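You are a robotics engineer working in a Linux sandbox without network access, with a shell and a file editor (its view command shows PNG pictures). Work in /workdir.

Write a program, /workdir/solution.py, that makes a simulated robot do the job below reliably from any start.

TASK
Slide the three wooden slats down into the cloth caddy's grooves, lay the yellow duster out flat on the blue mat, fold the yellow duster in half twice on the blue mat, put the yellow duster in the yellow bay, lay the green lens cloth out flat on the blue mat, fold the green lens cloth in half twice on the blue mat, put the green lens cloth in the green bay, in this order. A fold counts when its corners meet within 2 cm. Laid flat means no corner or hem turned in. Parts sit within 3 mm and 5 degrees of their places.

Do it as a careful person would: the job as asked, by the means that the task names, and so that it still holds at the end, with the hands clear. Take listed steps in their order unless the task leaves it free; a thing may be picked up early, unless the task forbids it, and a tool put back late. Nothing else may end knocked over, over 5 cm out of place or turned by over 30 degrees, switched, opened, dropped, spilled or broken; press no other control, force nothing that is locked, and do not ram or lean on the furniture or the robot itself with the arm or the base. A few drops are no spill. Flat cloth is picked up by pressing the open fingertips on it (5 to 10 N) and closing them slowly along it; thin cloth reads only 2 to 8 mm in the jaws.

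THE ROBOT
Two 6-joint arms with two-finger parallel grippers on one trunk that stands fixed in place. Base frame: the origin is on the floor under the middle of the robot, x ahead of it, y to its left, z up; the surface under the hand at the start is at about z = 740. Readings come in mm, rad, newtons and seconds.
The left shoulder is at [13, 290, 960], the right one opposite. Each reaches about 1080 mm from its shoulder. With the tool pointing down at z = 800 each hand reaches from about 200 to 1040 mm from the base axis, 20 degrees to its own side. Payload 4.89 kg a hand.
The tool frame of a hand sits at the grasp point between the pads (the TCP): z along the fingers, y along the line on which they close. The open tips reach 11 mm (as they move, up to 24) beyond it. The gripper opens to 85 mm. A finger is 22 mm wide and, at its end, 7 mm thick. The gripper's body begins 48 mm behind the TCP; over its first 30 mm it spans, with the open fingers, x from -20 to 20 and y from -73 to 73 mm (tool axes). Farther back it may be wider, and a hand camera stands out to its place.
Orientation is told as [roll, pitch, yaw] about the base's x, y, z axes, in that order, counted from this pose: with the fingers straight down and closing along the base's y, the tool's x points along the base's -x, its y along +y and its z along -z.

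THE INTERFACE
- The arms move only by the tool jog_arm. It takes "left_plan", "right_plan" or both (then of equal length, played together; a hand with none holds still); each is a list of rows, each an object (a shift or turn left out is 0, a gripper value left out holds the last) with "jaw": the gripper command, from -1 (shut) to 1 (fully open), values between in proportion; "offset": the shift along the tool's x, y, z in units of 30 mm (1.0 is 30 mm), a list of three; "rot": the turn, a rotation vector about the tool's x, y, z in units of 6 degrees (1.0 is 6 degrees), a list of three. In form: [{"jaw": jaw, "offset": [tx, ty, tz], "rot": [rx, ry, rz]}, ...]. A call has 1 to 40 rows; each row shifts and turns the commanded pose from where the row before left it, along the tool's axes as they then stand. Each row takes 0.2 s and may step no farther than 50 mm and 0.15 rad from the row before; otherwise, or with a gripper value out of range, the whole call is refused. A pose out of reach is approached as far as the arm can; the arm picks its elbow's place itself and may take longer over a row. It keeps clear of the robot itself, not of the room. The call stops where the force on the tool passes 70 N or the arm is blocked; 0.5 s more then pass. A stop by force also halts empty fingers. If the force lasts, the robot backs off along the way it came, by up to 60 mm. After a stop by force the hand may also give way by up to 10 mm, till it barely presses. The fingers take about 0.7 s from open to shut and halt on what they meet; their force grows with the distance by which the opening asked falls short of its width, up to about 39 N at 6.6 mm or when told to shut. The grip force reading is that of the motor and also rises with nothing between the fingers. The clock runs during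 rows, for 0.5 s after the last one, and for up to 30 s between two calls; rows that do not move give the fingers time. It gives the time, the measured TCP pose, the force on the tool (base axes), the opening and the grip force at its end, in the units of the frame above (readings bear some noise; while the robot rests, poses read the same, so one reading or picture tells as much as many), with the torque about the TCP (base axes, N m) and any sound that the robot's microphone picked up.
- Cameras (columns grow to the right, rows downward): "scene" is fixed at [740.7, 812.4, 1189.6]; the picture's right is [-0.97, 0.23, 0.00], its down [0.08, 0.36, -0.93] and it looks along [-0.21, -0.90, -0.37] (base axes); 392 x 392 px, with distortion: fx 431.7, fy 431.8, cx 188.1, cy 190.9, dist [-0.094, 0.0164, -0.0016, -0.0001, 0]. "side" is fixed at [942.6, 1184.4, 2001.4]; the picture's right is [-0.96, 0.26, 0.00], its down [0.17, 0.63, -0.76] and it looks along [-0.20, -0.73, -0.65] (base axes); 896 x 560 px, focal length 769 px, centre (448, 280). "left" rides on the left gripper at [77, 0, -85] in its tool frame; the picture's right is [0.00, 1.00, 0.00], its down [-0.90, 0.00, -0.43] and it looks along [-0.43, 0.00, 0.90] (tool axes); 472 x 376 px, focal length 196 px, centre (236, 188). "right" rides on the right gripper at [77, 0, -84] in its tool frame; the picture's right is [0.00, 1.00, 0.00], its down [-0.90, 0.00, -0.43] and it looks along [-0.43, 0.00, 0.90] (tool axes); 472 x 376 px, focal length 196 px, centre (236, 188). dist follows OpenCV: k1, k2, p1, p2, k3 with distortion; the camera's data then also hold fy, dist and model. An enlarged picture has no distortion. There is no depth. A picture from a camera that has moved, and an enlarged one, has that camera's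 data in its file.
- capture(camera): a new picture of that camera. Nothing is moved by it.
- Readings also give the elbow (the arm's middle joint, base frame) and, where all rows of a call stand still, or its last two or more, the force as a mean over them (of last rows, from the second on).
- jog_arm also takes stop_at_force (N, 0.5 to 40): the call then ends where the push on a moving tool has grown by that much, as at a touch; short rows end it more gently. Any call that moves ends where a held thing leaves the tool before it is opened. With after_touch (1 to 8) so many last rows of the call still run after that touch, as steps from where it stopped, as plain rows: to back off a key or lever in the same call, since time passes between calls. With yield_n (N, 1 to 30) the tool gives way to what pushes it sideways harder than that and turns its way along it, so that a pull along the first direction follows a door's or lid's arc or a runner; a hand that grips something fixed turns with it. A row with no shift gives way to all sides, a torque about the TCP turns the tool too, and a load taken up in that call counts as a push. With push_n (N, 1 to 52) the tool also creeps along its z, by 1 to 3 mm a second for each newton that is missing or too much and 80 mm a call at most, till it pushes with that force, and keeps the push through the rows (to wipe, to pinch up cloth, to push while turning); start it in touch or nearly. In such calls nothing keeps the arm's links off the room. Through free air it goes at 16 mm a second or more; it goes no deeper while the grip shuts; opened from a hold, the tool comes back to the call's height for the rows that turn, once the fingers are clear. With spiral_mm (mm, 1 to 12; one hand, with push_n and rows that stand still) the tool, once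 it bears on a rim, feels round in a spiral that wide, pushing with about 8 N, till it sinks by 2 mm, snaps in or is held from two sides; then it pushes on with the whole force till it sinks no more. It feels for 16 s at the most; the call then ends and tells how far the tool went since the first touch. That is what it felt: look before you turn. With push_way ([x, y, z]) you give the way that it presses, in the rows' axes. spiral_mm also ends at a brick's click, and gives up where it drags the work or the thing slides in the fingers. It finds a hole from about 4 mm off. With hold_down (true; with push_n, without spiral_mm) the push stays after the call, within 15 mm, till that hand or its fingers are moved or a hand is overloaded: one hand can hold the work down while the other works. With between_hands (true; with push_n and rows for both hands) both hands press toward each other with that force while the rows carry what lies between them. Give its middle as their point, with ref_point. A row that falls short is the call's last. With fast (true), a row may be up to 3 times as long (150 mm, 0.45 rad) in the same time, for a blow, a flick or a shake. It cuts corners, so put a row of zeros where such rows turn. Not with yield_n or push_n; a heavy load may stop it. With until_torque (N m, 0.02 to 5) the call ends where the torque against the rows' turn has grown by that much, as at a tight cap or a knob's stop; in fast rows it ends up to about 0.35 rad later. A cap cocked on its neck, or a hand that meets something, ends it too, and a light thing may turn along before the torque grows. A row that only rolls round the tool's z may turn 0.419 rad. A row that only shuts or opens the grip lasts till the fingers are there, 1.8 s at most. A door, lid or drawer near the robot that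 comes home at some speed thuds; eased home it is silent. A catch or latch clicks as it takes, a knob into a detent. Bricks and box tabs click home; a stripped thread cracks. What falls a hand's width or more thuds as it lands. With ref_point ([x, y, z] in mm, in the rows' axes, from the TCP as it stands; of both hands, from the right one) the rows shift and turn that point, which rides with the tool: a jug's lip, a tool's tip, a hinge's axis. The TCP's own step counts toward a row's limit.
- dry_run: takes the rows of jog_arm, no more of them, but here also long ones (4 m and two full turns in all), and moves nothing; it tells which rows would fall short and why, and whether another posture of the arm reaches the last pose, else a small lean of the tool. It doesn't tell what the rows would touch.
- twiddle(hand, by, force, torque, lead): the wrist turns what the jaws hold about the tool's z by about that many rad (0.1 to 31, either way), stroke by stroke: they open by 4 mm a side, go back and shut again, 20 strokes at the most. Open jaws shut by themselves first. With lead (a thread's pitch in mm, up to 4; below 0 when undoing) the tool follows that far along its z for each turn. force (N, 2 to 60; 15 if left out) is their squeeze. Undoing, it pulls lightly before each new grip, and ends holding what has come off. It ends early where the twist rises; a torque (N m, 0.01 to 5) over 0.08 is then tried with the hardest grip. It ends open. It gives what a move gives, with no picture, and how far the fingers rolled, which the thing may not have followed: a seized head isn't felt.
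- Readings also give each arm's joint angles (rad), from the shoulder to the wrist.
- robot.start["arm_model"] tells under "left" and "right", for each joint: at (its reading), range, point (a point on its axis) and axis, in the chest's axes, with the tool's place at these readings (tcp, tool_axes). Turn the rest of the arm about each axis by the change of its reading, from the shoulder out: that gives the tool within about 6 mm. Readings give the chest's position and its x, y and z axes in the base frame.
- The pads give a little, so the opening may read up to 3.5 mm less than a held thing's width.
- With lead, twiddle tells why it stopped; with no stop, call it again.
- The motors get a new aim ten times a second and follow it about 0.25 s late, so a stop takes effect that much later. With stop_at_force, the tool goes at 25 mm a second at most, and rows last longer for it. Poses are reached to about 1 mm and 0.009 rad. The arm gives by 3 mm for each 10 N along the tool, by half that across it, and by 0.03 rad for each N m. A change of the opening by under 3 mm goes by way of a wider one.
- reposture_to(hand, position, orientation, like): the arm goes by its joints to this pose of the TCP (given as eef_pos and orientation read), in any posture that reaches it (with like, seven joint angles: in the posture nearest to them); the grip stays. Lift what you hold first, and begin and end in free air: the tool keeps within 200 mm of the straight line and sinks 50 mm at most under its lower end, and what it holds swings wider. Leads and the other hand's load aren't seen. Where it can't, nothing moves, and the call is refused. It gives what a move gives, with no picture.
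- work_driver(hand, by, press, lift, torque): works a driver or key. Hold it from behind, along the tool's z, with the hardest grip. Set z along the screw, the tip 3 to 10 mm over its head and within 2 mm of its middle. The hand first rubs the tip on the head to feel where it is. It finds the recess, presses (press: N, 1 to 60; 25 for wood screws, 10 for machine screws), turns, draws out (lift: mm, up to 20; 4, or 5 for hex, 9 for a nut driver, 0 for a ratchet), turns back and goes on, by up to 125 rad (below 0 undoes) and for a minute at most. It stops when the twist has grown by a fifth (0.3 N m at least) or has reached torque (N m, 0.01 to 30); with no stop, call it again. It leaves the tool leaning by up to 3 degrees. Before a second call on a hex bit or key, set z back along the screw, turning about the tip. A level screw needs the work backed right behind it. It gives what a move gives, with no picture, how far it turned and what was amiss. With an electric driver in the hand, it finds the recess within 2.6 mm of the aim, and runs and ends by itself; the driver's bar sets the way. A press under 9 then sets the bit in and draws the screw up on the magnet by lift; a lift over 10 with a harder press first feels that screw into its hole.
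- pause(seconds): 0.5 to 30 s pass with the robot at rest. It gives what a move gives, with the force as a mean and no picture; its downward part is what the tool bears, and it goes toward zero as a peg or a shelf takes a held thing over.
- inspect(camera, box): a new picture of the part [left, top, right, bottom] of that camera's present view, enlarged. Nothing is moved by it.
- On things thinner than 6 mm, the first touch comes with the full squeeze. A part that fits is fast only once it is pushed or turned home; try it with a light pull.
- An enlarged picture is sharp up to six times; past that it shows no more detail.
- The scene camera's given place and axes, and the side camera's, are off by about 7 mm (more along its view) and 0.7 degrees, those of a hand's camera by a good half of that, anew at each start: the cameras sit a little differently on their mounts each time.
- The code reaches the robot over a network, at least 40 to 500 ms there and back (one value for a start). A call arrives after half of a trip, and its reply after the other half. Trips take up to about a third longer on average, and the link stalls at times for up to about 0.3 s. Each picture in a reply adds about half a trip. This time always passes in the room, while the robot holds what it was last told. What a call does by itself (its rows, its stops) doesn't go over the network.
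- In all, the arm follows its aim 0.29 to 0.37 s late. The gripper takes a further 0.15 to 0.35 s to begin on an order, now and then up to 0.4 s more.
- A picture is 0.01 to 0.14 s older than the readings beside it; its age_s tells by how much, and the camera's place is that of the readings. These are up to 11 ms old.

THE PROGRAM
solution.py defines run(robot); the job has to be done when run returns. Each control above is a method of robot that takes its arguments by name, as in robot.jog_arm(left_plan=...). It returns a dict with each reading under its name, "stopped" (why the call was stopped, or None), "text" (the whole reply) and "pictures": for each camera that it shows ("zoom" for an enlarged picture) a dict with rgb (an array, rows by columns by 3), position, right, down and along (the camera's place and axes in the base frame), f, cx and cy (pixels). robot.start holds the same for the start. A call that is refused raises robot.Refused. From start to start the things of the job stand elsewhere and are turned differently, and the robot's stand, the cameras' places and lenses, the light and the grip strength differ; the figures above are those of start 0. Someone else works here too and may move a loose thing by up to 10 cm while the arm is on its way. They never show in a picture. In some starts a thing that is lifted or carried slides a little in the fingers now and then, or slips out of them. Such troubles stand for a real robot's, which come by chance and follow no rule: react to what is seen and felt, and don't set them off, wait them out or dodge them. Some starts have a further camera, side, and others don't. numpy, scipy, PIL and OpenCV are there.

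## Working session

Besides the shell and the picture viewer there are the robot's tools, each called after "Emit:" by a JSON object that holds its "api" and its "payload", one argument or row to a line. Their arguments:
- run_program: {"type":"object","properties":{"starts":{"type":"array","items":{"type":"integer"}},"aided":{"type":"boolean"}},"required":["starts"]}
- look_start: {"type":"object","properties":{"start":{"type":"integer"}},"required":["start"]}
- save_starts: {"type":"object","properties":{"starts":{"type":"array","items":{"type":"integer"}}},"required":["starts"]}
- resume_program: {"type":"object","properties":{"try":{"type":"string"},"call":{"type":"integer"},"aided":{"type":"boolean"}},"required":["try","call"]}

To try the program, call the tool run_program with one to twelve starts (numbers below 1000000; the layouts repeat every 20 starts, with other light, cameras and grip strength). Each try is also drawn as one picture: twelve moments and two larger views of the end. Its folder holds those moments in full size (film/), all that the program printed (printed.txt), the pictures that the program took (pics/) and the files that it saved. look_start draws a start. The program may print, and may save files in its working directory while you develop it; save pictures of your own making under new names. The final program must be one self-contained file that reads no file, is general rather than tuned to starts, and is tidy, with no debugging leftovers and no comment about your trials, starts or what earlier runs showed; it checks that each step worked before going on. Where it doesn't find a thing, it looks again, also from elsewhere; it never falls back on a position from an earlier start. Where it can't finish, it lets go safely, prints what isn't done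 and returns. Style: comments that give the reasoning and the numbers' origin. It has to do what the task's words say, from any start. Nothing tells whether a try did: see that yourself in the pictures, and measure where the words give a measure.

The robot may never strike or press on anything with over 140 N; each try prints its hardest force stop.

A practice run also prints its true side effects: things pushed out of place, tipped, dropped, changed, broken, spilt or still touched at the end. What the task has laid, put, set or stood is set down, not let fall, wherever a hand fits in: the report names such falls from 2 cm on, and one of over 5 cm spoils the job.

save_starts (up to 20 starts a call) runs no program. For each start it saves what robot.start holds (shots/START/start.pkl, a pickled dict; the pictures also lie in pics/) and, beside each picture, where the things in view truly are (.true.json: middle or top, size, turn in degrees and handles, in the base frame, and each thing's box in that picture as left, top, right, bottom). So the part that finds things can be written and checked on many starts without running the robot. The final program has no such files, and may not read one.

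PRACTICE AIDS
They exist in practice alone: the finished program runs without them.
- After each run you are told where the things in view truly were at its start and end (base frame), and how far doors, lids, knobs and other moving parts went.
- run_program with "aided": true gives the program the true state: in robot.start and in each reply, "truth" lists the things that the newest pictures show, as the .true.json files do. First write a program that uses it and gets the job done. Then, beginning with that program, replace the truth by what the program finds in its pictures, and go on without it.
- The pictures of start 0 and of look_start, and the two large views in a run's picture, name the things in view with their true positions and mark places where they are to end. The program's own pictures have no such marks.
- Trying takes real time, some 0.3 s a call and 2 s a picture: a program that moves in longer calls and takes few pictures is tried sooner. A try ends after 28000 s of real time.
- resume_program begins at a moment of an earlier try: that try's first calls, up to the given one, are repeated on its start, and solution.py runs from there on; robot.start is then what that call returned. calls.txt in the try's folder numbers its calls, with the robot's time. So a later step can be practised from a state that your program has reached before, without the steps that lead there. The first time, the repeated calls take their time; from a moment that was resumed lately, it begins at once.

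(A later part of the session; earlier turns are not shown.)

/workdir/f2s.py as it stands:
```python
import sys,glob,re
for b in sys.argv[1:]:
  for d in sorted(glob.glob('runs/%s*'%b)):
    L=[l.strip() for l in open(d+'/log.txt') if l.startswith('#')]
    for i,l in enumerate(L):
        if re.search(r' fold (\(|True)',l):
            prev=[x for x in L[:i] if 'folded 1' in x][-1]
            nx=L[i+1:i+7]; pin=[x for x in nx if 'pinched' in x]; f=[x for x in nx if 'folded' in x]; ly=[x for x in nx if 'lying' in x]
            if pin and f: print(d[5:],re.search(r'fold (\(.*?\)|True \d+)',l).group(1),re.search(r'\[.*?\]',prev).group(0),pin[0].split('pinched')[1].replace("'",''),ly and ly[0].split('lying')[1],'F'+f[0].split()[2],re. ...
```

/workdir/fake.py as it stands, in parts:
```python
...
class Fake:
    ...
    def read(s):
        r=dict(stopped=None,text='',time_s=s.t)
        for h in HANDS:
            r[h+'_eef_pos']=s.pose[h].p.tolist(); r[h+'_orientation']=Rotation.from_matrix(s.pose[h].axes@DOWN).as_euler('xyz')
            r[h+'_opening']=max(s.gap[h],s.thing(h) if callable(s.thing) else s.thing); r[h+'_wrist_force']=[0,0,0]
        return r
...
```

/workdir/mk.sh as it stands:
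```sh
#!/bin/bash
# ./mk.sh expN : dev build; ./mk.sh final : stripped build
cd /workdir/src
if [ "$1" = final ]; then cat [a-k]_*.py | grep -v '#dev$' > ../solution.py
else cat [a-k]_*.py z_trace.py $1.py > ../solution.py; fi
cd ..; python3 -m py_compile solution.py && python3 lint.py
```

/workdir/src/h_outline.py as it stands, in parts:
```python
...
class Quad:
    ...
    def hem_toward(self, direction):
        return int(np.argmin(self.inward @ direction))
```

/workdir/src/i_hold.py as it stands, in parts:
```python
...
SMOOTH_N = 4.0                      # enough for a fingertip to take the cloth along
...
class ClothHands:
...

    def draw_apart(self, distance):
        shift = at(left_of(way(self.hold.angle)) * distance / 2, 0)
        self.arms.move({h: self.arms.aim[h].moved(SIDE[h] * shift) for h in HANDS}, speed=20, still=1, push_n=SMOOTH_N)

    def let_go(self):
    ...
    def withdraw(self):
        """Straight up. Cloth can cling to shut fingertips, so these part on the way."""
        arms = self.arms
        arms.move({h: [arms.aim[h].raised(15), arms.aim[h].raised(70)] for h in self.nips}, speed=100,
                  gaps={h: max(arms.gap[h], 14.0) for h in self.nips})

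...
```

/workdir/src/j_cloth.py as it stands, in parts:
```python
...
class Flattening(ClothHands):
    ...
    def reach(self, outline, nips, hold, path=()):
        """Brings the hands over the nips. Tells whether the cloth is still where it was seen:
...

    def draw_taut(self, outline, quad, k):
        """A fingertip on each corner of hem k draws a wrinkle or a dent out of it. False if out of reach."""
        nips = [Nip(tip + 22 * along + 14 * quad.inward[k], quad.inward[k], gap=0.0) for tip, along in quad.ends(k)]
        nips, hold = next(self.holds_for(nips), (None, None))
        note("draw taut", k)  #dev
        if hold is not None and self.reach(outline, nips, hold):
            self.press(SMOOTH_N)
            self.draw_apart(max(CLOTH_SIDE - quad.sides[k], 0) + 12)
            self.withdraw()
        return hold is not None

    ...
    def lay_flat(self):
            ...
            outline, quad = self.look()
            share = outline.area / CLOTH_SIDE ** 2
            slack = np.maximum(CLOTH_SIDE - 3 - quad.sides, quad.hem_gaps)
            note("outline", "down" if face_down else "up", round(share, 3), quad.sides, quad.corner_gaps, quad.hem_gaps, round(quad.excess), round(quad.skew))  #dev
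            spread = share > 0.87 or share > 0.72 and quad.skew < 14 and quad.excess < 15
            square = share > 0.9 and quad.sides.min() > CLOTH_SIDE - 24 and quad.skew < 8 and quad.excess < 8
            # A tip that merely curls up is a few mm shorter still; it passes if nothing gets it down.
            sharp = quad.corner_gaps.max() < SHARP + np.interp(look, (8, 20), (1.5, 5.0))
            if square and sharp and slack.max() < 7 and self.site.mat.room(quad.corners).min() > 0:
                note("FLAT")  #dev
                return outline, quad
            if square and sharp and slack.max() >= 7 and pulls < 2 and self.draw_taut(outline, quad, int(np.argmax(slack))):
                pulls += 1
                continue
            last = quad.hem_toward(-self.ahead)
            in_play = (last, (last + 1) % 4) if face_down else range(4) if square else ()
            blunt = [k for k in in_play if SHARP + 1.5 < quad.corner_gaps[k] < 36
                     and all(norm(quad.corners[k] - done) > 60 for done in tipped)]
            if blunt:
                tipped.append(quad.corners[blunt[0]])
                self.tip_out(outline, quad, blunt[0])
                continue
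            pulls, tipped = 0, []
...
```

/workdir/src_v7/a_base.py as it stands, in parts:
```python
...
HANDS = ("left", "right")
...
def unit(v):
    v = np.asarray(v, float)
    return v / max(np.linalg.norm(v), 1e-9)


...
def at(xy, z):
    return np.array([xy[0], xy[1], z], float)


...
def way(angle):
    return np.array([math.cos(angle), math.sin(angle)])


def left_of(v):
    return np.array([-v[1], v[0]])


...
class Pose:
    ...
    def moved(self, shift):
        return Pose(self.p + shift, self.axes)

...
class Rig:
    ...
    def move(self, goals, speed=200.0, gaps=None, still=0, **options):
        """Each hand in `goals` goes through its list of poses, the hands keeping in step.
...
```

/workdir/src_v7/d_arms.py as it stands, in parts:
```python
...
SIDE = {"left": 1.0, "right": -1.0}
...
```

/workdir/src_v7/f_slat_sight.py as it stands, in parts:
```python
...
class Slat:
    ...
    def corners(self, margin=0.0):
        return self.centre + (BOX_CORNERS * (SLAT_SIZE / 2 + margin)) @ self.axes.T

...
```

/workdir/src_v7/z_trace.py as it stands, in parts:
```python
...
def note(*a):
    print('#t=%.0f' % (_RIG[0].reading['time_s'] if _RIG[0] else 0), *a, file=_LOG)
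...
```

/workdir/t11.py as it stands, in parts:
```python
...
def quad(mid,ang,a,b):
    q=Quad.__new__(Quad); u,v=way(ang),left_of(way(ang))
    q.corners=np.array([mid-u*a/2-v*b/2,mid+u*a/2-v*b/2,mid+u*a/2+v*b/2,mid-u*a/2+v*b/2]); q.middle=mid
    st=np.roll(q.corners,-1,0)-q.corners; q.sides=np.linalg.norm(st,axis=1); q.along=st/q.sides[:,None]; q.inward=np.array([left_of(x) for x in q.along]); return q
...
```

View /workdir/v/m.png

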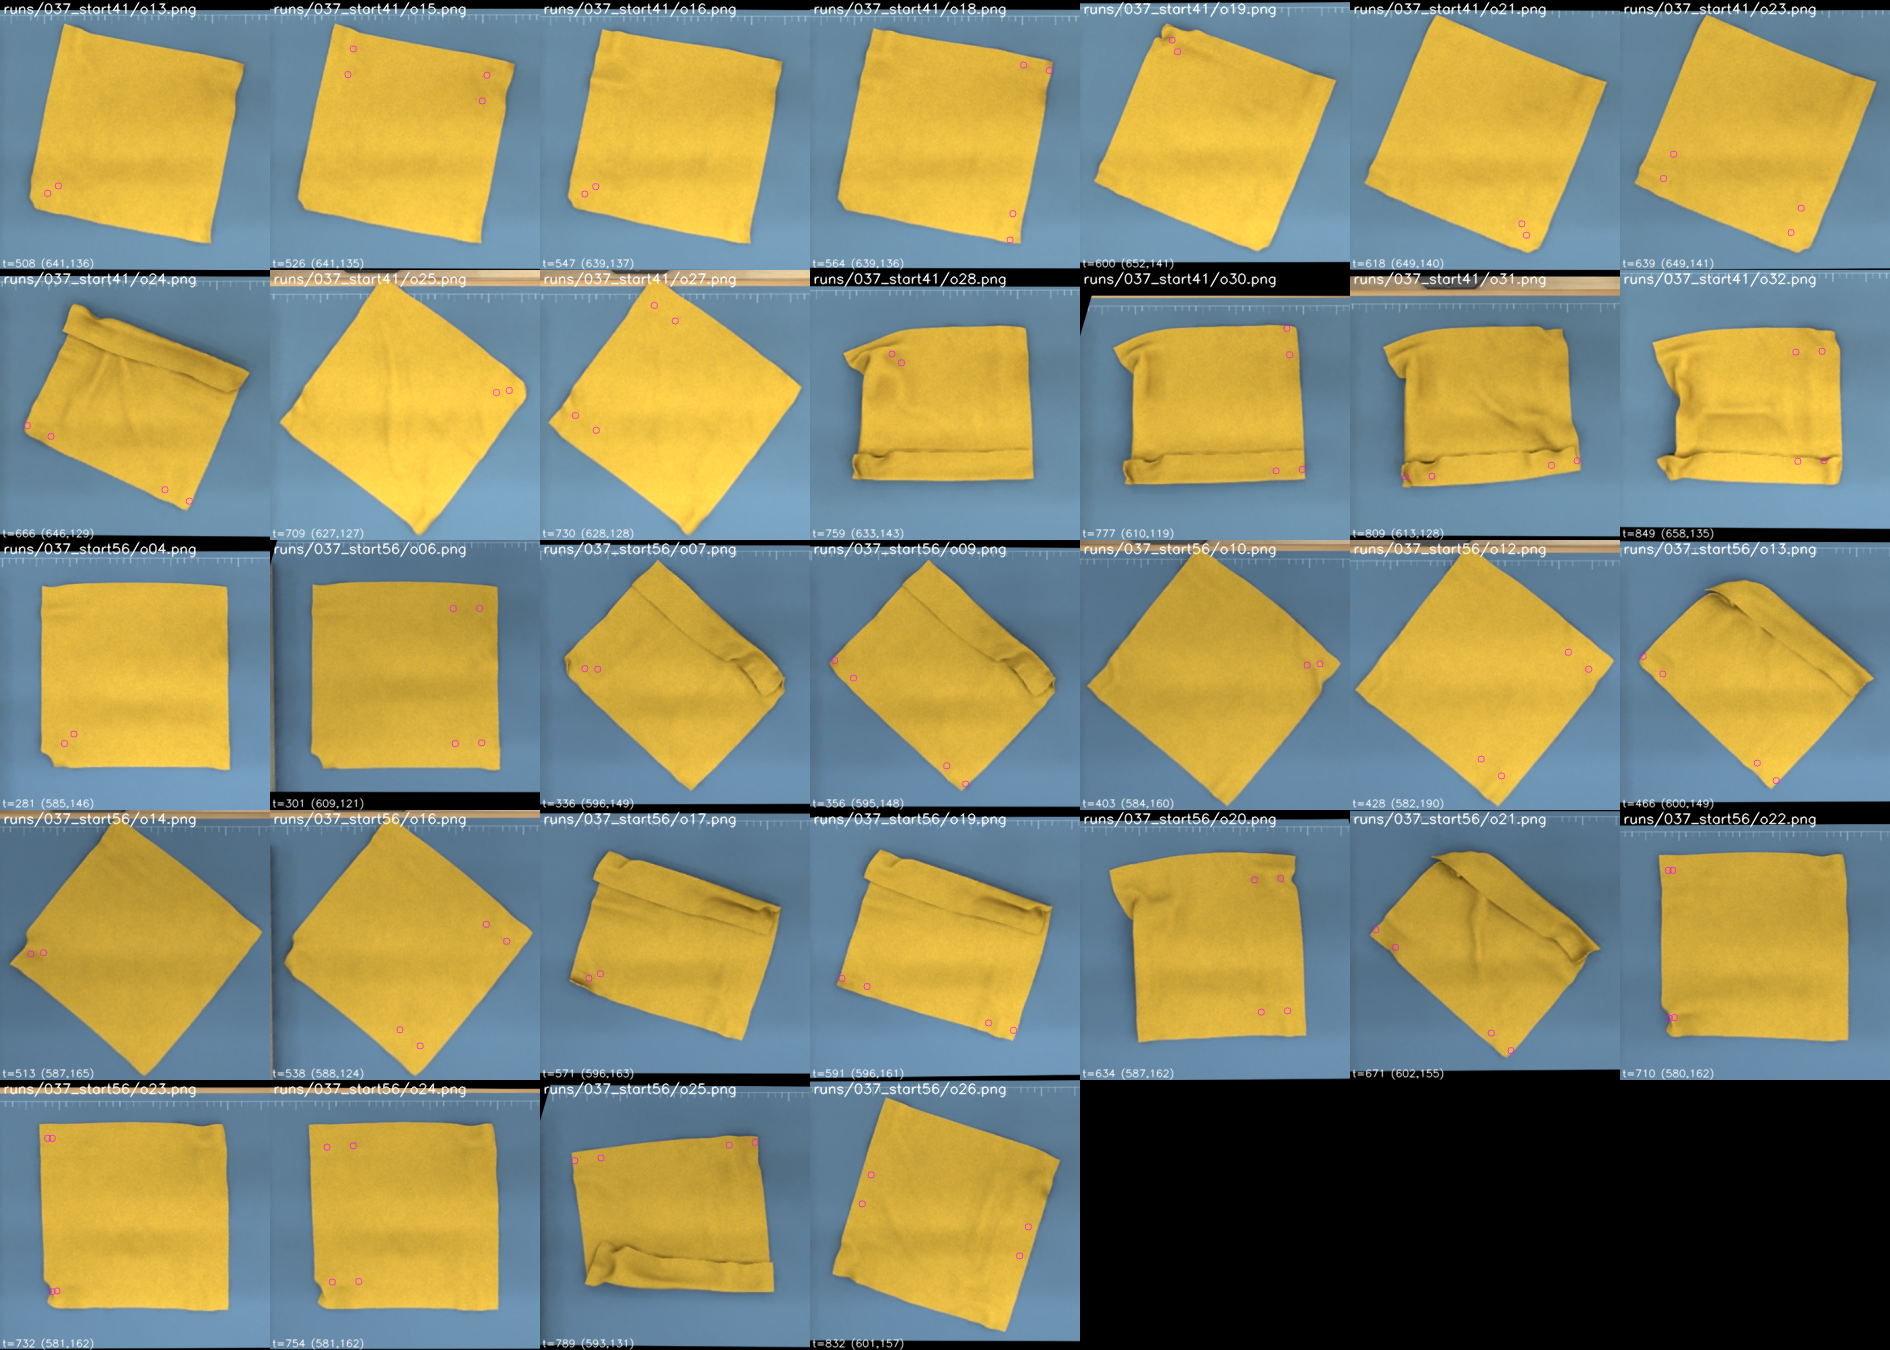

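```bash
cd /workdir; python3 - <<'EOF'
import glob,re,numpy as np
n=0;m=0
for d in sorted(glob.glob('runs/03[3-7]*')):
    L=[l.strip() for l in open(d+'/log.txt') if l.startswith('#')]
    for i,l in enumerate(L):
        if ' outline up' in l:
            a=[np.array(x.split(),float) for x in re.findall(r'\[([^\]]*)\]',l)]
            s=float(l.split()[3]); ex,sk=map(float,l.split()[-2:])
            if s>.9 and i+1<len(L):
                slack=np.maximum(270-a[0],a[2])
                if 'FLAT' in L[i+1]: n+=1
                elif slack.max()<11 and a[1].max()<9.5 and ex<8 and sk<8 and 'lay' in L[i+1]: print(d,l,'->',L[i+1][:24]); m+=1
print(n,m)
EOF
```

```text
runs/034_start172 #t=1137 outline up 0.992 [267.8 273.3 273.2 270.6] [4.5 1.1 9.3 1.9] [2.  2.4 1.7 1.6] 3 1 -> #t=1137 lay True 0.35711
runs/034_start173 #t=1056 outline up 0.97 [271.  260.9 271.  269. ] [5.8 1.3 6.  9. ] [2.9 4.2 4.6 2.3] 4 1 -> #t=1056 lay True 0.02001
runs/034_start173 #t=1114 outline up 0.971 [262.6 266.9 273.3 269.6] [1.5 2.7 2.8 8.9] [2.9 2.5 1.9 2.3] 2 2 -> #t=1114 lay False 1.5637
runs/034_start176 #t=302 outline up 0.986 [274.  271.8 263.1 272. ] [2.8 0.3 2.8 4.2] [1.3 5.1 2.8 2.4] 5 2 -> #t=302 lay True 0.841516
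runs/034_start176 #t=948 outline up 0.987 [265.8 268.7 273.9 274.2] [1.5 4.2 6.1 1.8] [6.4 5.8 1.5 3.3] 3 2 -> #t=948 lay True -0.61386
runs/034_start177 #t=251 outline up 0.987 [270.8 268.6 270.9 271.3] [8.3 4.4 3.7 1. ] [5.7 2.3 3.9 1.5] 5 1 -> #t=251 lay True 0.019421
runs/034_start181 #t=490 outline up 0.98 [266.9 267.  269.4 275. ] [2.4 3.8 3.4 3.4] [2.  2.4 2.5 3.4] 4 2 -> #t=490 lay True -0.64391
runs/034_start181 #t=868 outline up 0.999 [269.4 275.3 272.1 272.6] [2.6 1.4 8.9 2.1] [ 1.5  3.  10.3  2.1] 4 1 -> #t=868 lay True 1.524004
runs/034_start182 #t=411 outline up 0.992 [273.  273.3 270.3 270.6] [3.7 9.3 0.4 1.9] [10.5  1.8  2.1  2.7] 3 1 -> #t=411 lay True 0.882957
runs/034_start182 #t=602 outline up 0.999 [271.8 269.3 274.4 274.7] [2.7 1.3 1.4 8.9] [1.6 1.8 2.5 6.4] 2 1 -> #t=602 lay True -0.69409
runs/035_start188 #t=704 outline up 0.996 [276.  272.3 270.6 269.6] [9.  3.3 3.6 1.9] [4.1 1.4 2.9 5.2] 6 2 -> #t=704 lay True 0.020958
runs/035_start191 #t=383 outline up 0.993 [269.3 274.4 272.  271.8] [4.4 1.1 4.5 4.6] [2.2 3.  3.5 3.5] 4 2 -> #t=383 lay True 0.806636
runs/035_start194 #t=634 outline up 0.993 [270.8 275.8 268.1 273.1] [1.6 6.3 9.3 2.7] [1.7 4.5 6.3 1.5] 3 2 -> #t=634 lay True -0.13541
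runs/036_start20 #t=279 outline up 0.982 [263.8 271.2 274.7 271.4] [1.8 0.8 1.9 5.7] [1.8 2.  1.4 5.2] 2 2 -> #t=279 lay True -0.67635
runs/036_start21 #t=335 outline up 0.989 [272.1 272.8 269.3 272.8] [6.1 1.8 8.9 0.7] [1.7 3.3 6.3 2.3] 2 1 -> #t=335 lay True 0.868773
runs/036_start37 #t=518 outline up 0.99 [269.1 274.1 271.8 271.5] [9.2 3.1 3.1 2.6] [10.3  1.4  1.2  2.2] 3 2 -> #t=518 lay True 1.498610
runs/037_start41 #t=730 outline up 0.992 [270.2 269.6 272.9 275. ] [2.7 5.  4.3 6.8] [2.7 3.9 3.9 2.3] 5 1 -> #t=730 lay True 0.946820
runs/037_start49 #t=989 outline up 0.993 [270.7 271.9 270.6 274.6] [3.3 9.3 0.5 2.6] [10.4  3.7  1.1  1.9] 4 1 -> #t=989 lay True 0.885406
runs/037_start56 #t=428 outline up 1.012 [271.9 270.8 274.6 279. ] [2.4 1.8 2.  6.8] [1.5 3.  3.7 2. ] 3 1 -> #t=428 lay True 0.886193
runs/037_start56 #t=754 outline up 0.997 [276.5 270.9 268.5 273.4] [6.7 3.2 6.9 2.9] [3.6 8.9 2.1 3.5] 2 3 -> #t=754 lay True 1.610774
109 20
```

```bash
cd /workdir; python3 - <<'EOF'
def sub(f, a, b):
    s = open(f).read(); assert s.count(a) == 1, (f, a, s.count(a)); open(f, 'w').write(s.replace(a, b))
f='src/i_hold.py'
sub(f, '''    def draw_apart(self, distance):
        shift = at(left_of(way(self.hold.angle)) * distance / 2, 0)
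        self.arms.move({h: self.arms.aim[h].moved(SIDE[h] * shift) for h in HANDS}, speed=20, still=1, push_n=SMOOTH_N)
''', '''    def draw_apart(self, distance, tow=(0.0, 0.0)):
        arms, shift = self.arms, left_of(way(self.hold.angle)) * distance / 2
        arms.move({h: arms.aim[h].moved(at(SIDE[h] * shift + tow, 0)) for h in HANDS}, speed=20, still=1, push_n=SMOOTH_N)
''')
f='src/j_cloth.py'
sub(f, '''    def draw_taut(self, outline, quad, k):
        """A fingertip on each corner of hem k draws a wrinkle or a dent out of it. False if out of reach."""
''', '''    def draw_taut(self, outline, quad, k, tow=(0.0, 0.0)):
        """A fingertip on each corner of hem k draws a wrinkle or a dent out of it, and takes the cloth
        along by `tow`. False if that hem is out of reach."""
''')
sub(f, '''note("draw taut", k)''', '''note("draw taut", k, tow)''')
sub(f, '''0) + 12)
            self.withdraw()''', '''0) + 12, tow)
            self.withdraw()''')
sub(f, '''            if square and sharp and slack.max() < 7 and self.site.mat.room(quad.corners).min() > 0:
                note("FLAT")  #dev
                return outline, quad
            if square and sharp and slack.max() >= 7 and pulls < 2 and self.draw_taut(outline, quad, int(np.argmax(slack))):
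                pulls += 1
                continue
''', '''            if square and sharp:
                room = self.site.mat.room(quad.corners)
                hem, tow = int(np.argmax(slack)), np.zeros(2)
                if room.min() < 0:
                    tow = unit(self.spot - quad.corners[np.argmin(room)]) * (20 - room.min())
                    hem = quad.hem_toward(tow)
                elif slack[hem] < 7:
                    note("FLAT")  #dev
                    return outline, quad
                if pulls < 2 and self.draw_taut(outline, quad, hem, tow):
                    pulls += 1
                    continue
''')
EOF
./mk.sh exp24; for n in 0 1 13; do timeout 500 python3 fake.py $n 2>&1 | tail -4 & done; wait
```

```text
unused globals ['GO_ON', 'start_number']
unknown attrs ['hand']
unused attrs ['above', 'apply', 'loss', 'misfit', 'mix', 'nips_at', 'offer', 'outlines', 'placed', 'start_number', 'wood_within']
2389 lines; longest 192
1 2 ok t=261 looks 8 26 5
1 3 ok t=163 looks 6 36 14
13 2 ok t=280 looks 8 20 23
13 3 ok t=207 looks 7 28 12
0 2 ok t=280 looks 8 20 23
0 3 ok t=206 looks 7 28 12
```

Emit:
{"api": "run_program", "payload": {
  "starts": [60,64,66,68,71,72,75,77,61,63,69,78],
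  "aided": true
}}

```text
start 60: the program ran to its end; ended at 1462 s after 701 calls; force stops 0; side effects: none; picture: runs/038_start60/film.png
truly, at the start (base frame, mm): cloth caddy middle [635.0, -200.0, 760.0], turned -90.0 degrees; caddy slat middle [497.0, 8.0, 763.0], turned -134.0 degrees; caddy slat middle [701.0, 105.0, 763.0], turned 88.0 degrees; caddy slat middle [633.0, 29.0, 763.0], turned 88.0 degrees; yellow duster middle [554.0, 263.0, 754.0]; blue mat top [670.0, 100.0, 740.0], turned 90.0 degrees; yellow bay top [541.0, -200.0, 744.0], turned 0.0 degrees; green lens cloth middle [592.0, -437.0, 756.0]; green bay top [729.0, -200.0, 744.0], turned 0.0 degrees
truly, at the end (base frame, mm): cloth caddy middle [637.0, -199.0, 760.0], turned -90.0 degrees; caddy slat middle [825.0, -200.0, 767.0], turned 90.0 degrees; caddy slat middle [637.0, -200.0, 767.0], turned 90.0 degrees; caddy slat middle [449.0, -199.0, 767.0], turned 90.0 degrees; yellow duster middle [540.0, -197.0, 748.0]; blue mat top [670.0, 100.0, 740.0], turned 90.0 degrees; yellow bay top [543.0, -199.0, 744.0], turned 0.0 degrees; green lens cloth middle [720.0, -194.0, 749.0]; green bay top [731.0, -199.0, 744.0], turned 0.0 degrees
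Done: the slats
Done: the yellow duster
Done: the green lens cloth

start 64: the program ran to its end; ended at 1502 s after 671 calls; force stops 0; side effects: none; picture: runs/038_start64/film.png
truly, at the start (base frame, mm): cloth caddy middle [426.0, -172.0, 760.0], turned -91.0 degrees; caddy slat middle [611.0, 12.0, 763.0], turned 10.0 degrees; caddy slat middle [298.0, 120.0, 763.0], turned 83.0 degrees; caddy slat middle [531.0, 108.0, 763.0], turned 174.0 degrees; yellow duster middle [354.0, 266.0, 755.0]; blue mat top [470.0, 100.0, 740.0], turned 90.0 degrees; yellow bay top [332.0, -170.0, 744.0], turned -1.0 degrees; green lens cloth middle [392.0, -437.0, 756.0]; green bay top [520.0, -173.0, 744.0], turned -1.0 degrees
truly, at the end (base frame, mm): cloth caddy middle [423.0, -166.0, 760.0], turned -90.0 degrees; caddy slat middle [612.0, -165.0, 767.0], turned -90.0 degrees; caddy slat middle [236.0, -168.0, 767.0], turned -90.0 degrees; caddy slat middle [423.0, -167.0, 767.0], turned 90.0 degrees; yellow duster middle [515.0, 120.0, 746.0]; blue mat top [470.0, 100.0, 740.0], turned 90.0 degrees; yellow bay top [329.0, -167.0, 744.0], turned 0.0 degrees; green lens cloth middle [392.0, -437.0, 756.0]; green bay top [517.0, -166.0, 744.0], turned 0.0 degrees; red t-shirt middle [556.0, 581.0, 774.0]; orange t-shirt middle [773.0, 593.0, 771.0]
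Done: the slats
EXC TimeoutError('time cap')

start 66: the program ran to its end; ended at 1501 s after 759 calls; force stops 0; side effects: yellow wiper is still touched; picture: runs/038_start66/film.png
truly, at the start (base frame, mm): cloth caddy middle [435.0, -200.0, 760.0], turned -90.0 degrees; caddy slat middle [283.0, -9.0, 763.0], turned -131.0 degrees; caddy slat middle [584.0, 99.0, 763.0], turned 97.0 degrees; caddy slat middle [431.0, 5.0, 763.0], turned 73.0 degrees; yellow duster middle [354.0, 263.0, 754.0]; blue mat top [470.0, 100.0, 740.0], turned 90.0 degrees; yellow bay top [341.0, -200.0, 744.0], turned 0.0 degrees; green lens cloth middle [392.0, -437.0, 756.0]; green bay top [529.0, -200.0, 744.0], turned 0.0 degrees
truly, at the end (base frame, mm): cloth caddy middle [434.0, -198.0, 760.0], turned -90.0 degrees; caddy slat middle [622.0, -198.0, 767.0], turned 90.0 degrees; caddy slat middle [246.0, -197.0, 767.0], turned 90.0 degrees; caddy slat middle [434.0, -198.0, 767.0], turned -90.0 degrees; yellow duster middle [558.0, 129.0, 746.0]; blue mat top [470.0, 100.0, 740.0], turned 90.0 degrees; yellow bay top [340.0, -198.0, 744.0], turned 0.0 degrees; green lens cloth middle [392.0, -437.0, 756.0]; green bay top [528.0, -198.0, 744.0], turned 0.0 degrees
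Done: the slats
EXC TimeoutError('time cap')

start 68: the program ran to its end; ended at 1505 s after 685 calls; force stops 0; side effects: none; picture: runs/038_start68/film.png
truly, at the start (base frame, mm): cloth caddy middle [520.0, -157.0, 760.0], turned -91.0 degrees; caddy slat middle [393.0, 74.0, 763.0], turned 116.0 degrees; caddy slat middle [581.0, 75.0, 763.0], turned 176.0 degrees; caddy slat middle [640.0, -5.0, 763.0], turned -13.0 degrees; yellow duster middle [454.0, 263.0, 754.0]; blue mat top [570.0, 100.0, 740.0], turned 90.0 degrees; yellow bay top [426.0, -155.0, 744.0], turned -1.0 degrees; green lens cloth middle [492.0, -437.0, 756.0]; green bay top [614.0, -159.0, 744.0], turned -1.0 degrees
truly, at the end (base frame, mm): cloth caddy middle [517.0, -156.0, 760.0], turned -91.0 degrees; caddy slat middle [329.0, -154.0, 767.0], turned 89.0 degrees; caddy slat middle [517.0, -156.0, 767.0], turned 89.0 degrees; caddy slat middle [705.0, -159.0, 767.0], turned -91.0 degrees; yellow duster middle [417.0, -146.0, 748.0]; blue mat top [570.0, 100.0, 740.0], turned 90.0 degrees; yellow bay top [423.0, -154.0, 744.0], turned -1.0 degrees; green lens cloth middle [538.0, 150.0, 742.0]; green bay top [611.0, -157.0, 744.0], turned -1.0 degrees
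Done: the slats
Done: the yellow duster
EXC TimeoutError('time cap')

start 71: the program ran to its end; ended at 1383 s after 625 calls; force stops 0; side effects: none; picture: runs/038_start71/film.png
truly, at the start (base frame, mm): cloth caddy middle [485.0, -200.0, 760.0], turned -90.0 degrees; caddy slat middle [332.0, 123.0, 763.0], turned -132.0 degrees; caddy slat middle [459.0, 46.0, 763.0], turned -90.0 degrees; caddy slat middle [548.0, 18.0, 763.0], turned -54.0 degrees; yellow duster middle [407.0, 263.0, 756.0]; blue mat top [520.0, 100.0, 740.0], turned 90.0 degrees; yellow bay top [391.0, -200.0, 744.0], turned 0.0 degrees; green lens cloth middle [442.0, -437.0, 756.0]; green bay top [579.0, -200.0, 744.0], turned 0.0 degrees
truly, at the end (base frame, mm): cloth caddy middle [484.0, -194.0, 760.0], turned -89.0 degrees; caddy slat middle [297.0, -197.0, 767.0], turned 91.0 degrees; caddy slat middle [672.0, -192.0, 767.0], turned 91.0 degrees; caddy slat middle [484.0, -194.0, 767.0], turned -89.0 degrees; yellow duster middle [387.0, -189.0, 749.0]; blue mat top [520.0, 100.0, 740.0], turned 90.0 degrees; yellow bay top [390.0, -195.0, 744.0], turned 1.0 degrees; green lens cloth middle [572.0, -192.0, 748.0]; green bay top [578.0, -193.0, 744.0], turned 1.0 degrees
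Done: the slats
Done: the yellow duster
Done: the green lens cloth

start 72: the program ran to its end; ended at 1503 s after 754 calls; force stops 0; side effects: none; picture: runs/038_start72/film.png
truly, at the start (base frame, mm): cloth caddy middle [435.0, -200.0, 760.0], turned -90.0 degrees; caddy slat middle [285.0, 35.0, 763.0], turned 94.0 degrees; caddy slat middle [549.0, 11.0, 763.0], turned -114.0 degrees; caddy slat middle [419.0, 45.0, 763.0], turned -109.0 degrees; yellow duster middle [354.0, 263.0, 754.0]; blue mat top [470.0, 100.0, 740.0], turned 90.0 degrees; yellow bay top [341.0, -200.0, 744.0], turned 0.0 degrees; green lens cloth middle [392.0, -437.0, 756.0]; green bay top [529.0, -200.0, 744.0], turned 0.0 degrees
truly, at the end (base frame, mm): cloth caddy middle [435.0, -201.0, 760.0], turned -90.0 degrees; caddy slat middle [247.0, -201.0, 767.0], turned -90.0 degrees; caddy slat middle [435.0, -202.0, 767.0], turned 90.0 degrees; caddy slat middle [623.0, -201.0, 767.0], turned 90.0 degrees; yellow duster middle [333.0, -193.0, 748.0]; blue mat top [470.0, 100.0, 740.0], turned 90.0 degrees; yellow bay top [341.0, -201.0, 744.0], turned 0.0 degrees; green lens cloth middle [495.0, 113.0, 745.0]; green bay top [529.0, -201.0, 744.0], turned 0.0 degrees
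Done: the slats
Done: the yellow duster
EXC TimeoutError('time cap')

start 75: the program ran to its end; ended at 1503 s after 658 calls; force stops 0; side effects: none; picture: runs/038_start75/film.png
truly, at the start (base frame, mm): cloth caddy middle [635.0, -200.0, 760.0], turned -90.0 degrees; caddy slat middle [742.0, 47.0, 763.0], turned 98.0 degrees; caddy slat middle [484.0, 100.0, 763.0], turned 109.0 degrees; caddy slat middle [630.0, 61.0, 763.0], turned -84.0 degrees; yellow duster middle [554.0, 263.0, 754.0]; blue mat top [670.0, 100.0, 740.0], turned 90.0 degrees; yellow bay top [541.0, -200.0, 744.0], turned 0.0 degrees; green lens cloth middle [592.0, -437.0, 756.0]; green bay top [729.0, -200.0, 744.0], turned 0.0 degrees
truly, at the end (base frame, mm): cloth caddy middle [634.0, -199.0, 760.0], turned -90.0 degrees; caddy slat middle [634.0, -199.0, 767.0], turned 90.0 degrees; caddy slat middle [822.0, -199.0, 767.0], turned 90.0 degrees; caddy slat middle [446.0, -200.0, 767.0], turned -90.0 degrees; yellow duster middle [533.0, -196.0, 748.0]; blue mat top [670.0, 100.0, 740.0], turned 90.0 degrees; yellow bay top [540.0, -199.0, 744.0], turned 0.0 degrees; green lens cloth middle [597.0, 137.0, 744.0]; green bay top [728.0, -199.0, 744.0], turned 0.0 degrees; red t-shirt middle [756.0, 581.0, 774.0]
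Done: the slats
Done: the yellow duster
EXC TimeoutError('time cap')

start 77: the program ran to its end; ended at 883 s after 409 calls; force stops 0; side effects: none; picture: runs/038_start77/film.png
truly, at the start (base frame, mm): cloth caddy middle [452.0, -163.0, 760.0], turned -89.0 degrees; caddy slat middle [340.0, 86.0, 763.0], turned -90.0 degrees; caddy slat middle [421.0, 128.0, 763.0], turned 117.0 degrees; caddy slat middle [571.0, 24.0, 763.0], turned -26.0 degrees; yellow duster middle [355.0, 267.0, 759.0]; blue mat top [470.0, 100.0, 740.0], turned 90.0 degrees; yellow bay top [358.0, -165.0, 744.0], turned 1.0 degrees; green lens cloth middle [392.0, -437.0, 756.0]; green bay top [546.0, -161.0, 744.0], turned 1.0 degrees
truly, at the end (base frame, mm): cloth caddy middle [455.0, -160.0, 760.0], turned -89.0 degrees; caddy slat middle [455.0, -160.0, 767.0], turned 91.0 degrees; caddy slat middle [267.0, -165.0, 767.0], turned 91.0 degrees; caddy slat middle [643.0, -155.0, 767.0], turned -89.0 degrees; yellow duster middle [360.0, -156.0, 748.0]; blue mat top [470.0, 100.0, 740.0], turned 90.0 degrees; yellow bay top [361.0, -162.0, 744.0], turned 1.0 degrees; green lens cloth middle [554.0, -149.0, 750.0]; green bay top [549.0, -158.0, 744.0], turned 1.0 degrees; red t-shirt middle [556.0, 581.0, 774.0]
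Done: the slats
Done: the yellow duster
Done: the green lens cloth

start 61: the program ran to its end; ended at 1310 s after 616 calls; force stops 0; side effects: none; picture: runs/038_start61/film.png
truly, at the start (base frame, mm): cloth caddy middle [675.0, -200.0, 760.0], turned -91.0 degrees; caddy slat middle [531.0, 81.0, 763.0], turned -120.0 degrees; caddy slat middle [659.0, 37.0, 763.0], turned -116.0 degrees; caddy slat middle [820.0, 39.0, 763.0], turned -131.0 degrees; yellow duster middle [605.0, 215.0, 756.0]; blue mat top [720.0, 50.0, 740.0], turned 90.0 degrees; yellow bay top [581.0, -199.0, 744.0], turned -1.0 degrees; green lens cloth middle [642.0, -487.0, 756.0]; green bay top [769.0, -201.0, 744.0], turned -1.0 degrees
truly, at the end (base frame, mm): cloth caddy middle [673.0, -200.0, 760.0], turned -91.0 degrees; caddy slat middle [673.0, -200.0, 767.0], turned 89.0 degrees; caddy slat middle [861.0, -202.0, 767.0], turned 89.0 degrees; caddy slat middle [484.0, -198.0, 767.0], turned 89.0 degrees; yellow duster middle [574.0, -197.0, 748.0]; blue mat top [720.0, 50.0, 740.0], turned 90.0 degrees; yellow bay top [579.0, -198.0, 744.0], turned -1.0 degrees; green lens cloth middle [773.0, -192.0, 749.0]; green bay top [767.0, -201.0, 744.0], turned -1.0 degrees
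Done: the slats
Done: the yellow duster
Done: the green lens cloth

start 63: the program ran to its end; ended at 1502 s after 724 calls; force stops 0; side effects: none; picture: runs/038_start63/film.png
truly, at the start (base frame, mm): cloth caddy middle [460.0, -223.0, 760.0], turned -89.0 degrees; caddy slat middle [342.0, 32.0, 763.0], turned 82.0 degrees; caddy slat middle [452.0, 9.0, 763.0], turned -101.0 degrees; caddy slat middle [613.0, -10.0, 763.0], turned -82.0 degrees; yellow duster middle [404.0, 213.0, 754.0]; blue mat top [520.0, 50.0, 740.0], turned 90.0 degrees; yellow bay top [366.0, -225.0, 744.0], turned 1.0 degrees; green lens cloth middle [442.0, -487.0, 756.0]; green bay top [554.0, -222.0, 744.0], turned 1.0 degrees
truly, at the end (base frame, mm): cloth caddy middle [461.0, -218.0, 760.0], turned -89.0 degrees; caddy slat middle [462.0, -218.0, 767.0], turned -89.0 degrees; caddy slat middle [650.0, -216.0, 767.0], turned 91.0 degrees; caddy slat middle [274.0, -221.0, 767.0], turned -89.0 degrees; yellow duster middle [366.0, -211.0, 748.0]; blue mat top [520.0, 50.0, 740.0], turned 90.0 degrees; yellow bay top [367.0, -219.0, 744.0], turned 1.0 degrees; green lens cloth middle [506.0, 102.0, 751.0]; green bay top [555.0, -217.0, 744.0], turned 1.0 degrees
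Done: the slats
Done: the yellow duster
EXC TimeoutError('time cap')

start 69: the program ran to its end; ended at 804 s after 424 calls; force stops 0; side effects: none; picture: runs/038_start69/film.png
truly, at the start (base frame, mm): cloth caddy middle [528.0, -195.0, 760.0], turned -90.0 degrees; caddy slat middle [347.0, 124.0, 763.0], turned -84.0 degrees; caddy slat middle [638.0, 69.0, 763.0], turned -69.0 degrees; caddy slat middle [440.0, 93.0, 763.0], turned -120.0 degrees; yellow duster middle [454.0, 263.0, 754.0]; blue mat top [570.0, 100.0, 740.0], turned 90.0 degrees; yellow bay top [434.0, -195.0, 744.0], turned 0.0 degrees; green lens cloth middle [492.0, -437.0, 756.0]; green bay top [622.0, -196.0, 744.0], turned 0.0 degrees
truly, at the end (base frame, mm): cloth caddy middle [525.0, -191.0, 760.0], turned -90.0 degrees; caddy slat middle [337.0, -190.0, 767.0], turned 90.0 degrees; caddy slat middle [525.0, -191.0, 767.0], turned -90.0 degrees; caddy slat middle [713.0, -192.0, 767.0], turned 90.0 degrees; yellow duster middle [429.0, -183.0, 748.0]; blue mat top [570.0, 100.0, 740.0], turned 90.0 degrees; yellow bay top [431.0, -191.0, 744.0], turned 0.0 degrees; green lens cloth middle [619.0, -183.0, 748.0]; green bay top [619.0, -191.0, 744.0], turned 0.0 degrees
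Done: the slats
Done: the yellow duster
Done: the green lens cloth

start 78: the program ran to its end; ended at 1501 s after 661 calls; force stops 0; side effects: green wiper is still touched; picture: runs/038_start78/film.png
truly, at the start (base frame, mm): cloth caddy middle [565.0, -237.0, 760.0], turned -88.0 degrees; caddy slat middle [463.0, -9.0, 763.0], turned -53.0 degrees; caddy slat middle [578.0, 35.0, 763.0], turned -81.0 degrees; caddy slat middle [702.0, -34.0, 763.0], turned -48.0 degrees; yellow duster middle [504.0, 213.0, 754.0]; blue mat top [620.0, 50.0, 740.0], turned 90.0 degrees; yellow bay top [471.0, -240.0, 744.0], turned 2.0 degrees; green lens cloth middle [542.0, -486.0, 756.0]; green bay top [659.0, -234.0, 744.0], turned 2.0 degrees
truly, at the end (base frame, mm): cloth caddy middle [563.0, -236.0, 760.0], turned -88.0 degrees; caddy slat middle [564.0, -237.0, 767.0], turned -88.0 degrees; caddy slat middle [375.0, -242.0, 767.0], turned -88.0 degrees; caddy slat middle [751.0, -230.0, 767.0], turned -88.0 degrees; yellow duster middle [462.0, -237.0, 748.0]; blue mat top [620.0, 50.0, 740.0], turned 90.0 degrees; green lens cloth middle [582.0, 102.0, 748.0]; green bay top [657.0, -233.0, 744.0], turned 2.0 degrees; red t-shirt middle [706.0, 532.0, 774.0]
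Done: the slats
Done: the yellow duster
EXC TimeoutError('time cap')
```

```bash
cd /workdir; python3 ev.py 038; python3 f2s.py 038 | cut -c1-200
```

```text
038_start60 
   [131]35x35|72|99 FLAT | F1:2 | F2:8 ! BAY(-11,1.01,0)@337 
   [343]27!40|40|54|91|v79|98~99 FLAT | F1:17 OPEN |40x41OPEN |46x46OPEN x46x46OPEN |93|v81|97~98~99 FLAT | F1:12 | F1:12 | F1:9 | F1:13 |OPEN |87|v66|74|94|v74|99^999 FLAT | F1:6 | F1:3 | F1:8 | F2:8 ! BAY(-2,0.98,0)@1456 
038_start61 
   [150]33|83|96^999|v84|100^11101 FLAT | F1:7 | F2:14 ! BAY(-10,0.99,0)@462 
   [468]27!51|81|97^1498^3497|v82|95^1498|v82|100 FLAT | F1:7 | F2:128 OPEN x29|67|70|68|89|v84^8v84^8v84|98^998~100 FLAT | F1:7 | F2:6 ! BAY(-10,1.03,0)@1304 
038_start63 
   [140]36|88|v79|99 FLAT | F1:6 | F1:3 | F2:31 OPEN |55|98^1498 FLAT | F1:4 | F2:8 ! BAY(-9,1.01,48)@535 
   [541]27x28!36!42|87|95|v74^29v78|99^899^15100 FLAT | F1:8 | F1:4 | F1:5 | F2:26 OPEN |49|93^1395^1397|v79|98|v79^12v79|99^1199|v79^9v79|99 FLAT | F1:18 OPEN |47|46OPEN |42|
038_start64 
   [222]33x33|80|98 FLAT | F1:7 | F1:5 | F2:93 OPEN |46x47OPEN x48|50OPEN |59|95^2698|v80^20v81|99 FLAT | F1:4 | F2:8 ! BAY(-10,1.05,127)@872  <FETCH True> !36|35OPEN |46|94~97 FLAT |~ F1:6 | F2:15 ! BAY(42,1.28,1446)@1163  <FETCH True> !38!47|49x47|55OPEN |84|80|v68|68
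038_start66 
   [136]35|75|96^1599^15100|v84xv84|100 FLAT | F1:7 | F1:6 | F1:4 | F1:7 |OPEN |54|70|98^1197^2398|v82^20v83|95|v77|99^9100|v84|100^11100 FLAT | F1:12 |~ F1:21 OPEN |25!41|47|53OPEN |91|v76^29v78|99^21100^17100|v84^17v85|99^1099^24100|v82^9v82|99^12100
038_start68 
   [144]35|84|99 FLAT | F1:4 | F2:11 ! BAY(-8,1.01,0)@336 
   [343]27!43|38|38|36!33|46|83|78|v77|99 FLAT | F1:8 | F1:5 | F2:22 OPEN |54|96^2997|v75^24v79|99^899 FLAT | F1:40 OPEN |58|96^1097^1599|v80^13v81|97~98^1298|v81^13v83|96^2198^1299~
038_start69 
   [133]35|81|96^3097|v83^8v83|99^999|v78|99^15101 FLAT | F1:5 |~ F1:4 | F2:13 ! BAY(-7,1.01,0)@524 
   [530]27!37|57|99 FLAT | F1:11 |~ F1:7 | F1:4 | F2:16 ! BAY(-10,1.0,49)@800 
038_start71 
   [224]39|93|v69xv68^14v70|67|99 FLAT | F1:4 | F1:2 | F1:4 | F1:5 |OPEN |48|67|98 FLAT | F1:9 | F1:7 | F2:31 OPEN |52|97~99 FLAT | F1:2 | F2:10 ! BAY(-5,1.03,0)@1011 
   [1018]27!40!42|64x62|90|v77|99 FLAT | F1:10 | F2:13 ! BAY(-7,1.0,0)@1378 
038_start72 
   [138]35|71|96|v79|98|v79|99|v79|99 FLAT | F1:7 | F2:8 ! BAY(2,1.02,0)@493 
   [498]27!41|64| <LOST> 41!37!30!30x29x27OPEN |48|71|98^1798 FLAT | F1:1 | F2:7 ! BAY(41,1.11,1687)@968  <FETCH True> !34|71|88|v72|94^2299|v77^16v78|97^1598|v81|98^2099|v83^17v84|97 FLAT | F1:9 OPEN |45|
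038_start75 
   [152]35|84|97^1799|v84xv84|94|v82xv82|100 FLAT | F1:5 | F1:3 | F2:12 ! BAY(-3,1.0,0)@601 
   [608]27!45|34|34x35!41!30|32|32OPEN x34!28|35|38|39|40|42|46|43!41OPEN |50|96^2495^2098|v73^21v74
038_start77 
   [158]39|84|95|v82xv79^8v80|96|v83|100 FLAT | F1:8 | F2:7 ! BAY(-10,1.0,0)@528 
   [534]27!49OPEN |49|89|v66^13v66|97~98 FLAT | F1:11 | F2:7 ! BAY(-11,0.97,6)@878 
038_start78 
   [166]36|78|98~98~98^998|v82|100 FLAT | F1:6 | F2:14 ! BAY(-3,1.01,0)@492 
   [499]27!43!53| <LOST> 49|73|98^14100 FLAT | F1:5 | F2:13 ! BAY(-7,1.04,305)@842  <FETCH True> !38|43|83|100^9100 FLAT | F1:7 | F1:4 | F2:16 ! BAY(-5,1.02,171)@1158  <FETCH True> !37|40OPEN x40|35!57|57|97^1297^1099 FLAT | F1:4 
038_start60 True 38 [135.8 275.1 135.8 275.1]  [right, left] [4.0, 4.7] [4.0, 4.7] [] F2 [138.8 136.2 140.2 137.6] 8
038_start60 True 38 [131.  275.2 133.8 276.6]  [right, left] [2.2, 3.2] [2.2, 3.2] [] F1 [130.5 274.5 135.9 273.4] 12
038_start60 True 38 [130.5 274.5 135.9 273.4]  [right, left] [8.1, 3.7] [8.1, 3.7] [] F1 [132.  275.2 134.7 274. ] 9
038_start60 True 38 [132.  275.2 134.7 274. ]  [right, left] [8.1, 5.1] [8.1, 5.1] [] F1 [130.3 273.6 135.9 275.3] 13
038_start60 True 38 [138.3 278.2 135.5 276.8]  [right, left] [1.9, 3.2] [1.9, 3.2] [] F1 [136.  273.2 136.  276. ] 3
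038_start60 True 38 [136.  273.2 136.  276. ]  [right, left] [7.6, 3.3] [7.6, 3.3] [] F1 [132.7 274.4 135.5 275.8] 8
038_start60 True 38 [132.7 274.4 135.5 275.8]  [right, left] [5.4, 3.4] [3.9, 3.4] [] F2 [137.4 140.  134.6 140. ] 8
038_start61 True 38 [136.8 277.2 139.5 275.8]  [right, left] [4.2, 3.4] [4.3, 3.4] [] F2 [138.6 143.4 138.6 140.6] 14
038_start61 True 38 [133.9 277.7 134.  275.1]  [right, left] [2.8, 4.8] [2.8, 4.8] [] F2 [131.7 193.1 166.7 141.3] 128
038_start61 True 38 [137.4 274.7 134.6 278.8]  [right, left] [4.4, 4.9] [4.4, 4.2] [] F2 [138.9 138.1 138.9 138.1] 6
038_start63 True 38 [136.8 278.9 136.8 273.4]  [right, left] [2.4, 5.0] [2.4, 5.0] [] F1 [135.9 274.7 135.8 276.1] 3
038_start63 True 38 [135.9 274.7 135.8 276.1]  [right, left] [4.2, 4.8] [4.2, 4.8] [] F2 [150.1 143.7 138.8 136.3] 31
038_start63 True 38 [135.2 276.1 138.  274.7]  [right, left] [3.8, 3.0] [3.8, 3.0] [] F2 [139.8 138.5 139.8 138.5] 8
038_start63 True 38 [136.1 280.7 136.  275.2]  [right, left] [5.3, 3.7] [2.6, 3.7] [] F1 [134.8 274.2 134.8 275.6] 4
038_start63 True 38 [134.8 274.2 134.8 275.6]  [right, left] [9.8, 3.3] [9.8, 3.3] [] F1 [135.7 277.7 135.7 274.9] 5
038_start63 True 38 [135.7 277.7 135.7 274.9]  [right, left] [4.8, 4.7] [4.8, 4.7] [] F2 [148.9 141.  139.2 136.7] 26
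038_start64 True 38 [135.8 275.8 133.1 274.5]  [right, left] [2.5, 4.9] [2.5, 4.9] [] F1 [134.6 273.1 134.5 275.8] 5
038_start64 True 38 [134.6 273.1 134.5 275.8]  [right, left] [2.8, 2.9] [2.8, 2.9] [] F2 [133.5 163.9 173.9 136.2] 93
038_start64 True 38 [137.8 276.4 135.  275. ]  [right, left] [5.4, 5.0] [5.4, 5.0] [] F2 [140.  135.3 138.6 138.1] 8
038_start64 True 38 [138.6 277.1 135.6 270.1]  [right, left] [4.1, 4.0] [4.1, 3.1] [] F2 [135.6 141.7 139.9 143.1] 15
038_start66 True 38 [135.5 275.7 135.5 279.8]  [right, left] [2.3, 4.6] [2.3, 4.6] [] F1 [134.  270.9 136.8 276.3] 6
038_start66 True 38 [134.  270.9 136.8 276.3]  [right, left] [8.8, 3.5] [8.8, 3.5] [] F1 [136.3 273.9 136.3 276.6] 4
038_start66 True 38 [136.3 273.9 136.3 276.6]  [right, left] [7.7, 4.8] [7.7, 4.8] [] F1 [133.7 273.5 136.6 277.6] 7
038_start66 True 38 [137.5 280.4 132.  276.5]  [right, left] [2.2, 2.3] [2.2, 2.3] [] F1 [133.  275.8 146.7 278.1] 21
038_start68 True 38 [137.7 275.7 137.7 275.7]  [right, left] [4.8, 5.2] [4.3, 5.2] [] F2 [138.3 136.7 141.  139.5] 11
038_start68 True 38 [134.1 278.9 136.8 273.5]  [right, left] [2.1, 3.4] [2.1, 3.4] [] F1 [134.1 275.6 136.8 274.2] 5
038_start68 True 38 [134.1 275.6 136.8 274.2]  [right, left] [3.8, 3.6] [3.8, 3.6] [] F2 [147.1 138.4 138.9 135.7] 22
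038_start69 True 38 [136.9 278.  136.9 275.3]  [right, left] [2.5, 3.3] [2.5, 3.3] [] F1 [137.5 276.9 137.5 275.5] 4
038_start69 True 38 [137.5 276.9 137.5 275.5]  [right, left] [4.6, 3.6] [4.6, 3.6] [] F2 [140.3 141.7 138.9 140.3] 13
038_start69 True 38 [138.5 281.9 132.9 272.4]  [right, left] [2.4, 3.5] [2.4, 3.5] [] F1 [137.5 279.1 134.6 274.9] 7
038_start69 True 38 [137.5 279.1 134.6 274.9]  [right, left] [2.3, 3.9] [2.3, 3.9] [] F1 [137.2 274.5 134.5 271.8] 4
038_start69 True 38 [137.2 274.5 134.5 271.8]  [right, left] [5.5, 4.2] [4.4, 4.2] [] F2 [143.1 141.2 139.  137.1] 16
038_start71 True 38 [136.  277.2 136.  274.5]  [right, left] [2.5, 3.7] [2.5, 3.7] [] F1 [135.9 271.5 135.8 274.2] 2
038_start71 True 38 [135.9 271.5 135.8 274.2]  [right, left] [7.9, 4.7] [7.9, 4.7] [] F1 [137.3 273.1 134.5 274.5] 4
038_start71 True 38 [137.3 273.1 134.5 274.5]  [right, left] [9.4, 3.4] [9.4, 3.4] [] F1 [134.2 274.1 137.  274. ] 5
038_start71 True 38 [135.1 282.  135.3 272.5]  [right, left] [2.4, 4.0] [2.4, 4.0] [] F1 [133.4 277.1 136.2 275.7] 7
038_start71 True 38 [133.4 277.1 136.2 275.7]  [right, left] [4.3, 3.9] [4.3, 3.9] [] F2 [134.5 144.4 149.8 137.6] 31
038_start71 True 38 [136.3 274.9 136.3 274.9]  [right, left] [6.0, 3.7] [4.1, 3.7] [] F2 [138.4 140.9 138.4 139.6] 10
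038_start71 True 38 [132.6 277.1 135.3 279.7]  [right, left] [4.8, 3.1] [4.0, 3.1] [] F2 [143.1 137.9 139.  135.1] 13
038_start72 True 38 [136.2 275.5 133.5 276.9]  [right, left] [5.0, 4.2] [4.6, 4.2] [] F2 [139.7 135.8 139.7 138.5] 8
038_start72 True 38 [136.4 273.6 136.4 272.3]  [right, left] [5.1, 3.8] [4.9, 3.8] [] F2 [139.6 137.8 134.1 137.6] 7
038_start75 True 38 [136.  278.3 136.  275.5]  [right, left] [2.6, 4.5] [2.6, 4.5] [] F1 [135.7 275.  135.7 273.7] 3
038_start75 True 38 [135.7 275.  135.7 273.7]  [right, left] [4.0, 3.1] [4.0, 3.1] [] F2 [142.3 136.1 139.5 137.5] 12
038_start77 True 38 [134.6 277.  140.2 274.2]  [right, left] [4.8, 4.1] [4.8, 4.1] [] F2 [138.4 139.6 137.  139.6] 7
038_start77 True 38 [136.6 275.5 131.1 272.8]  [right, left] [5.2, 3.0] [5.2, 3.0] [] F2 [135.6 139.2 134.2 139.2] 7
038_start78 True 38 [137.8 278.3 137.8 276.9]  [right, left] [4.7, 4.8] [4.7, 4.8] [] F2 [139.6 142.7 139.6 141.3] 14
038_start78 True 38 [136.1 273.6 136.1 277.7]  [right, left] [5.2, 3.7] [5.2, 3.7] [] F2 [140.4 140.3 137.6 141.6] 13
038_start78 True 38 [136.3 279.9 136.2 278.5]  [right, left] [2.4, 4.5] [2.4, 4.5] [] F1 [136.6 274.2 136.7 276.9] 4
038_start78 True 38 [136.6 274.2 136.7 276.9]  [right, left] [5.8, 3.5] [4.5, 3.5] [] F2 [140.4 143.4 137.6 140.7] 16
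```

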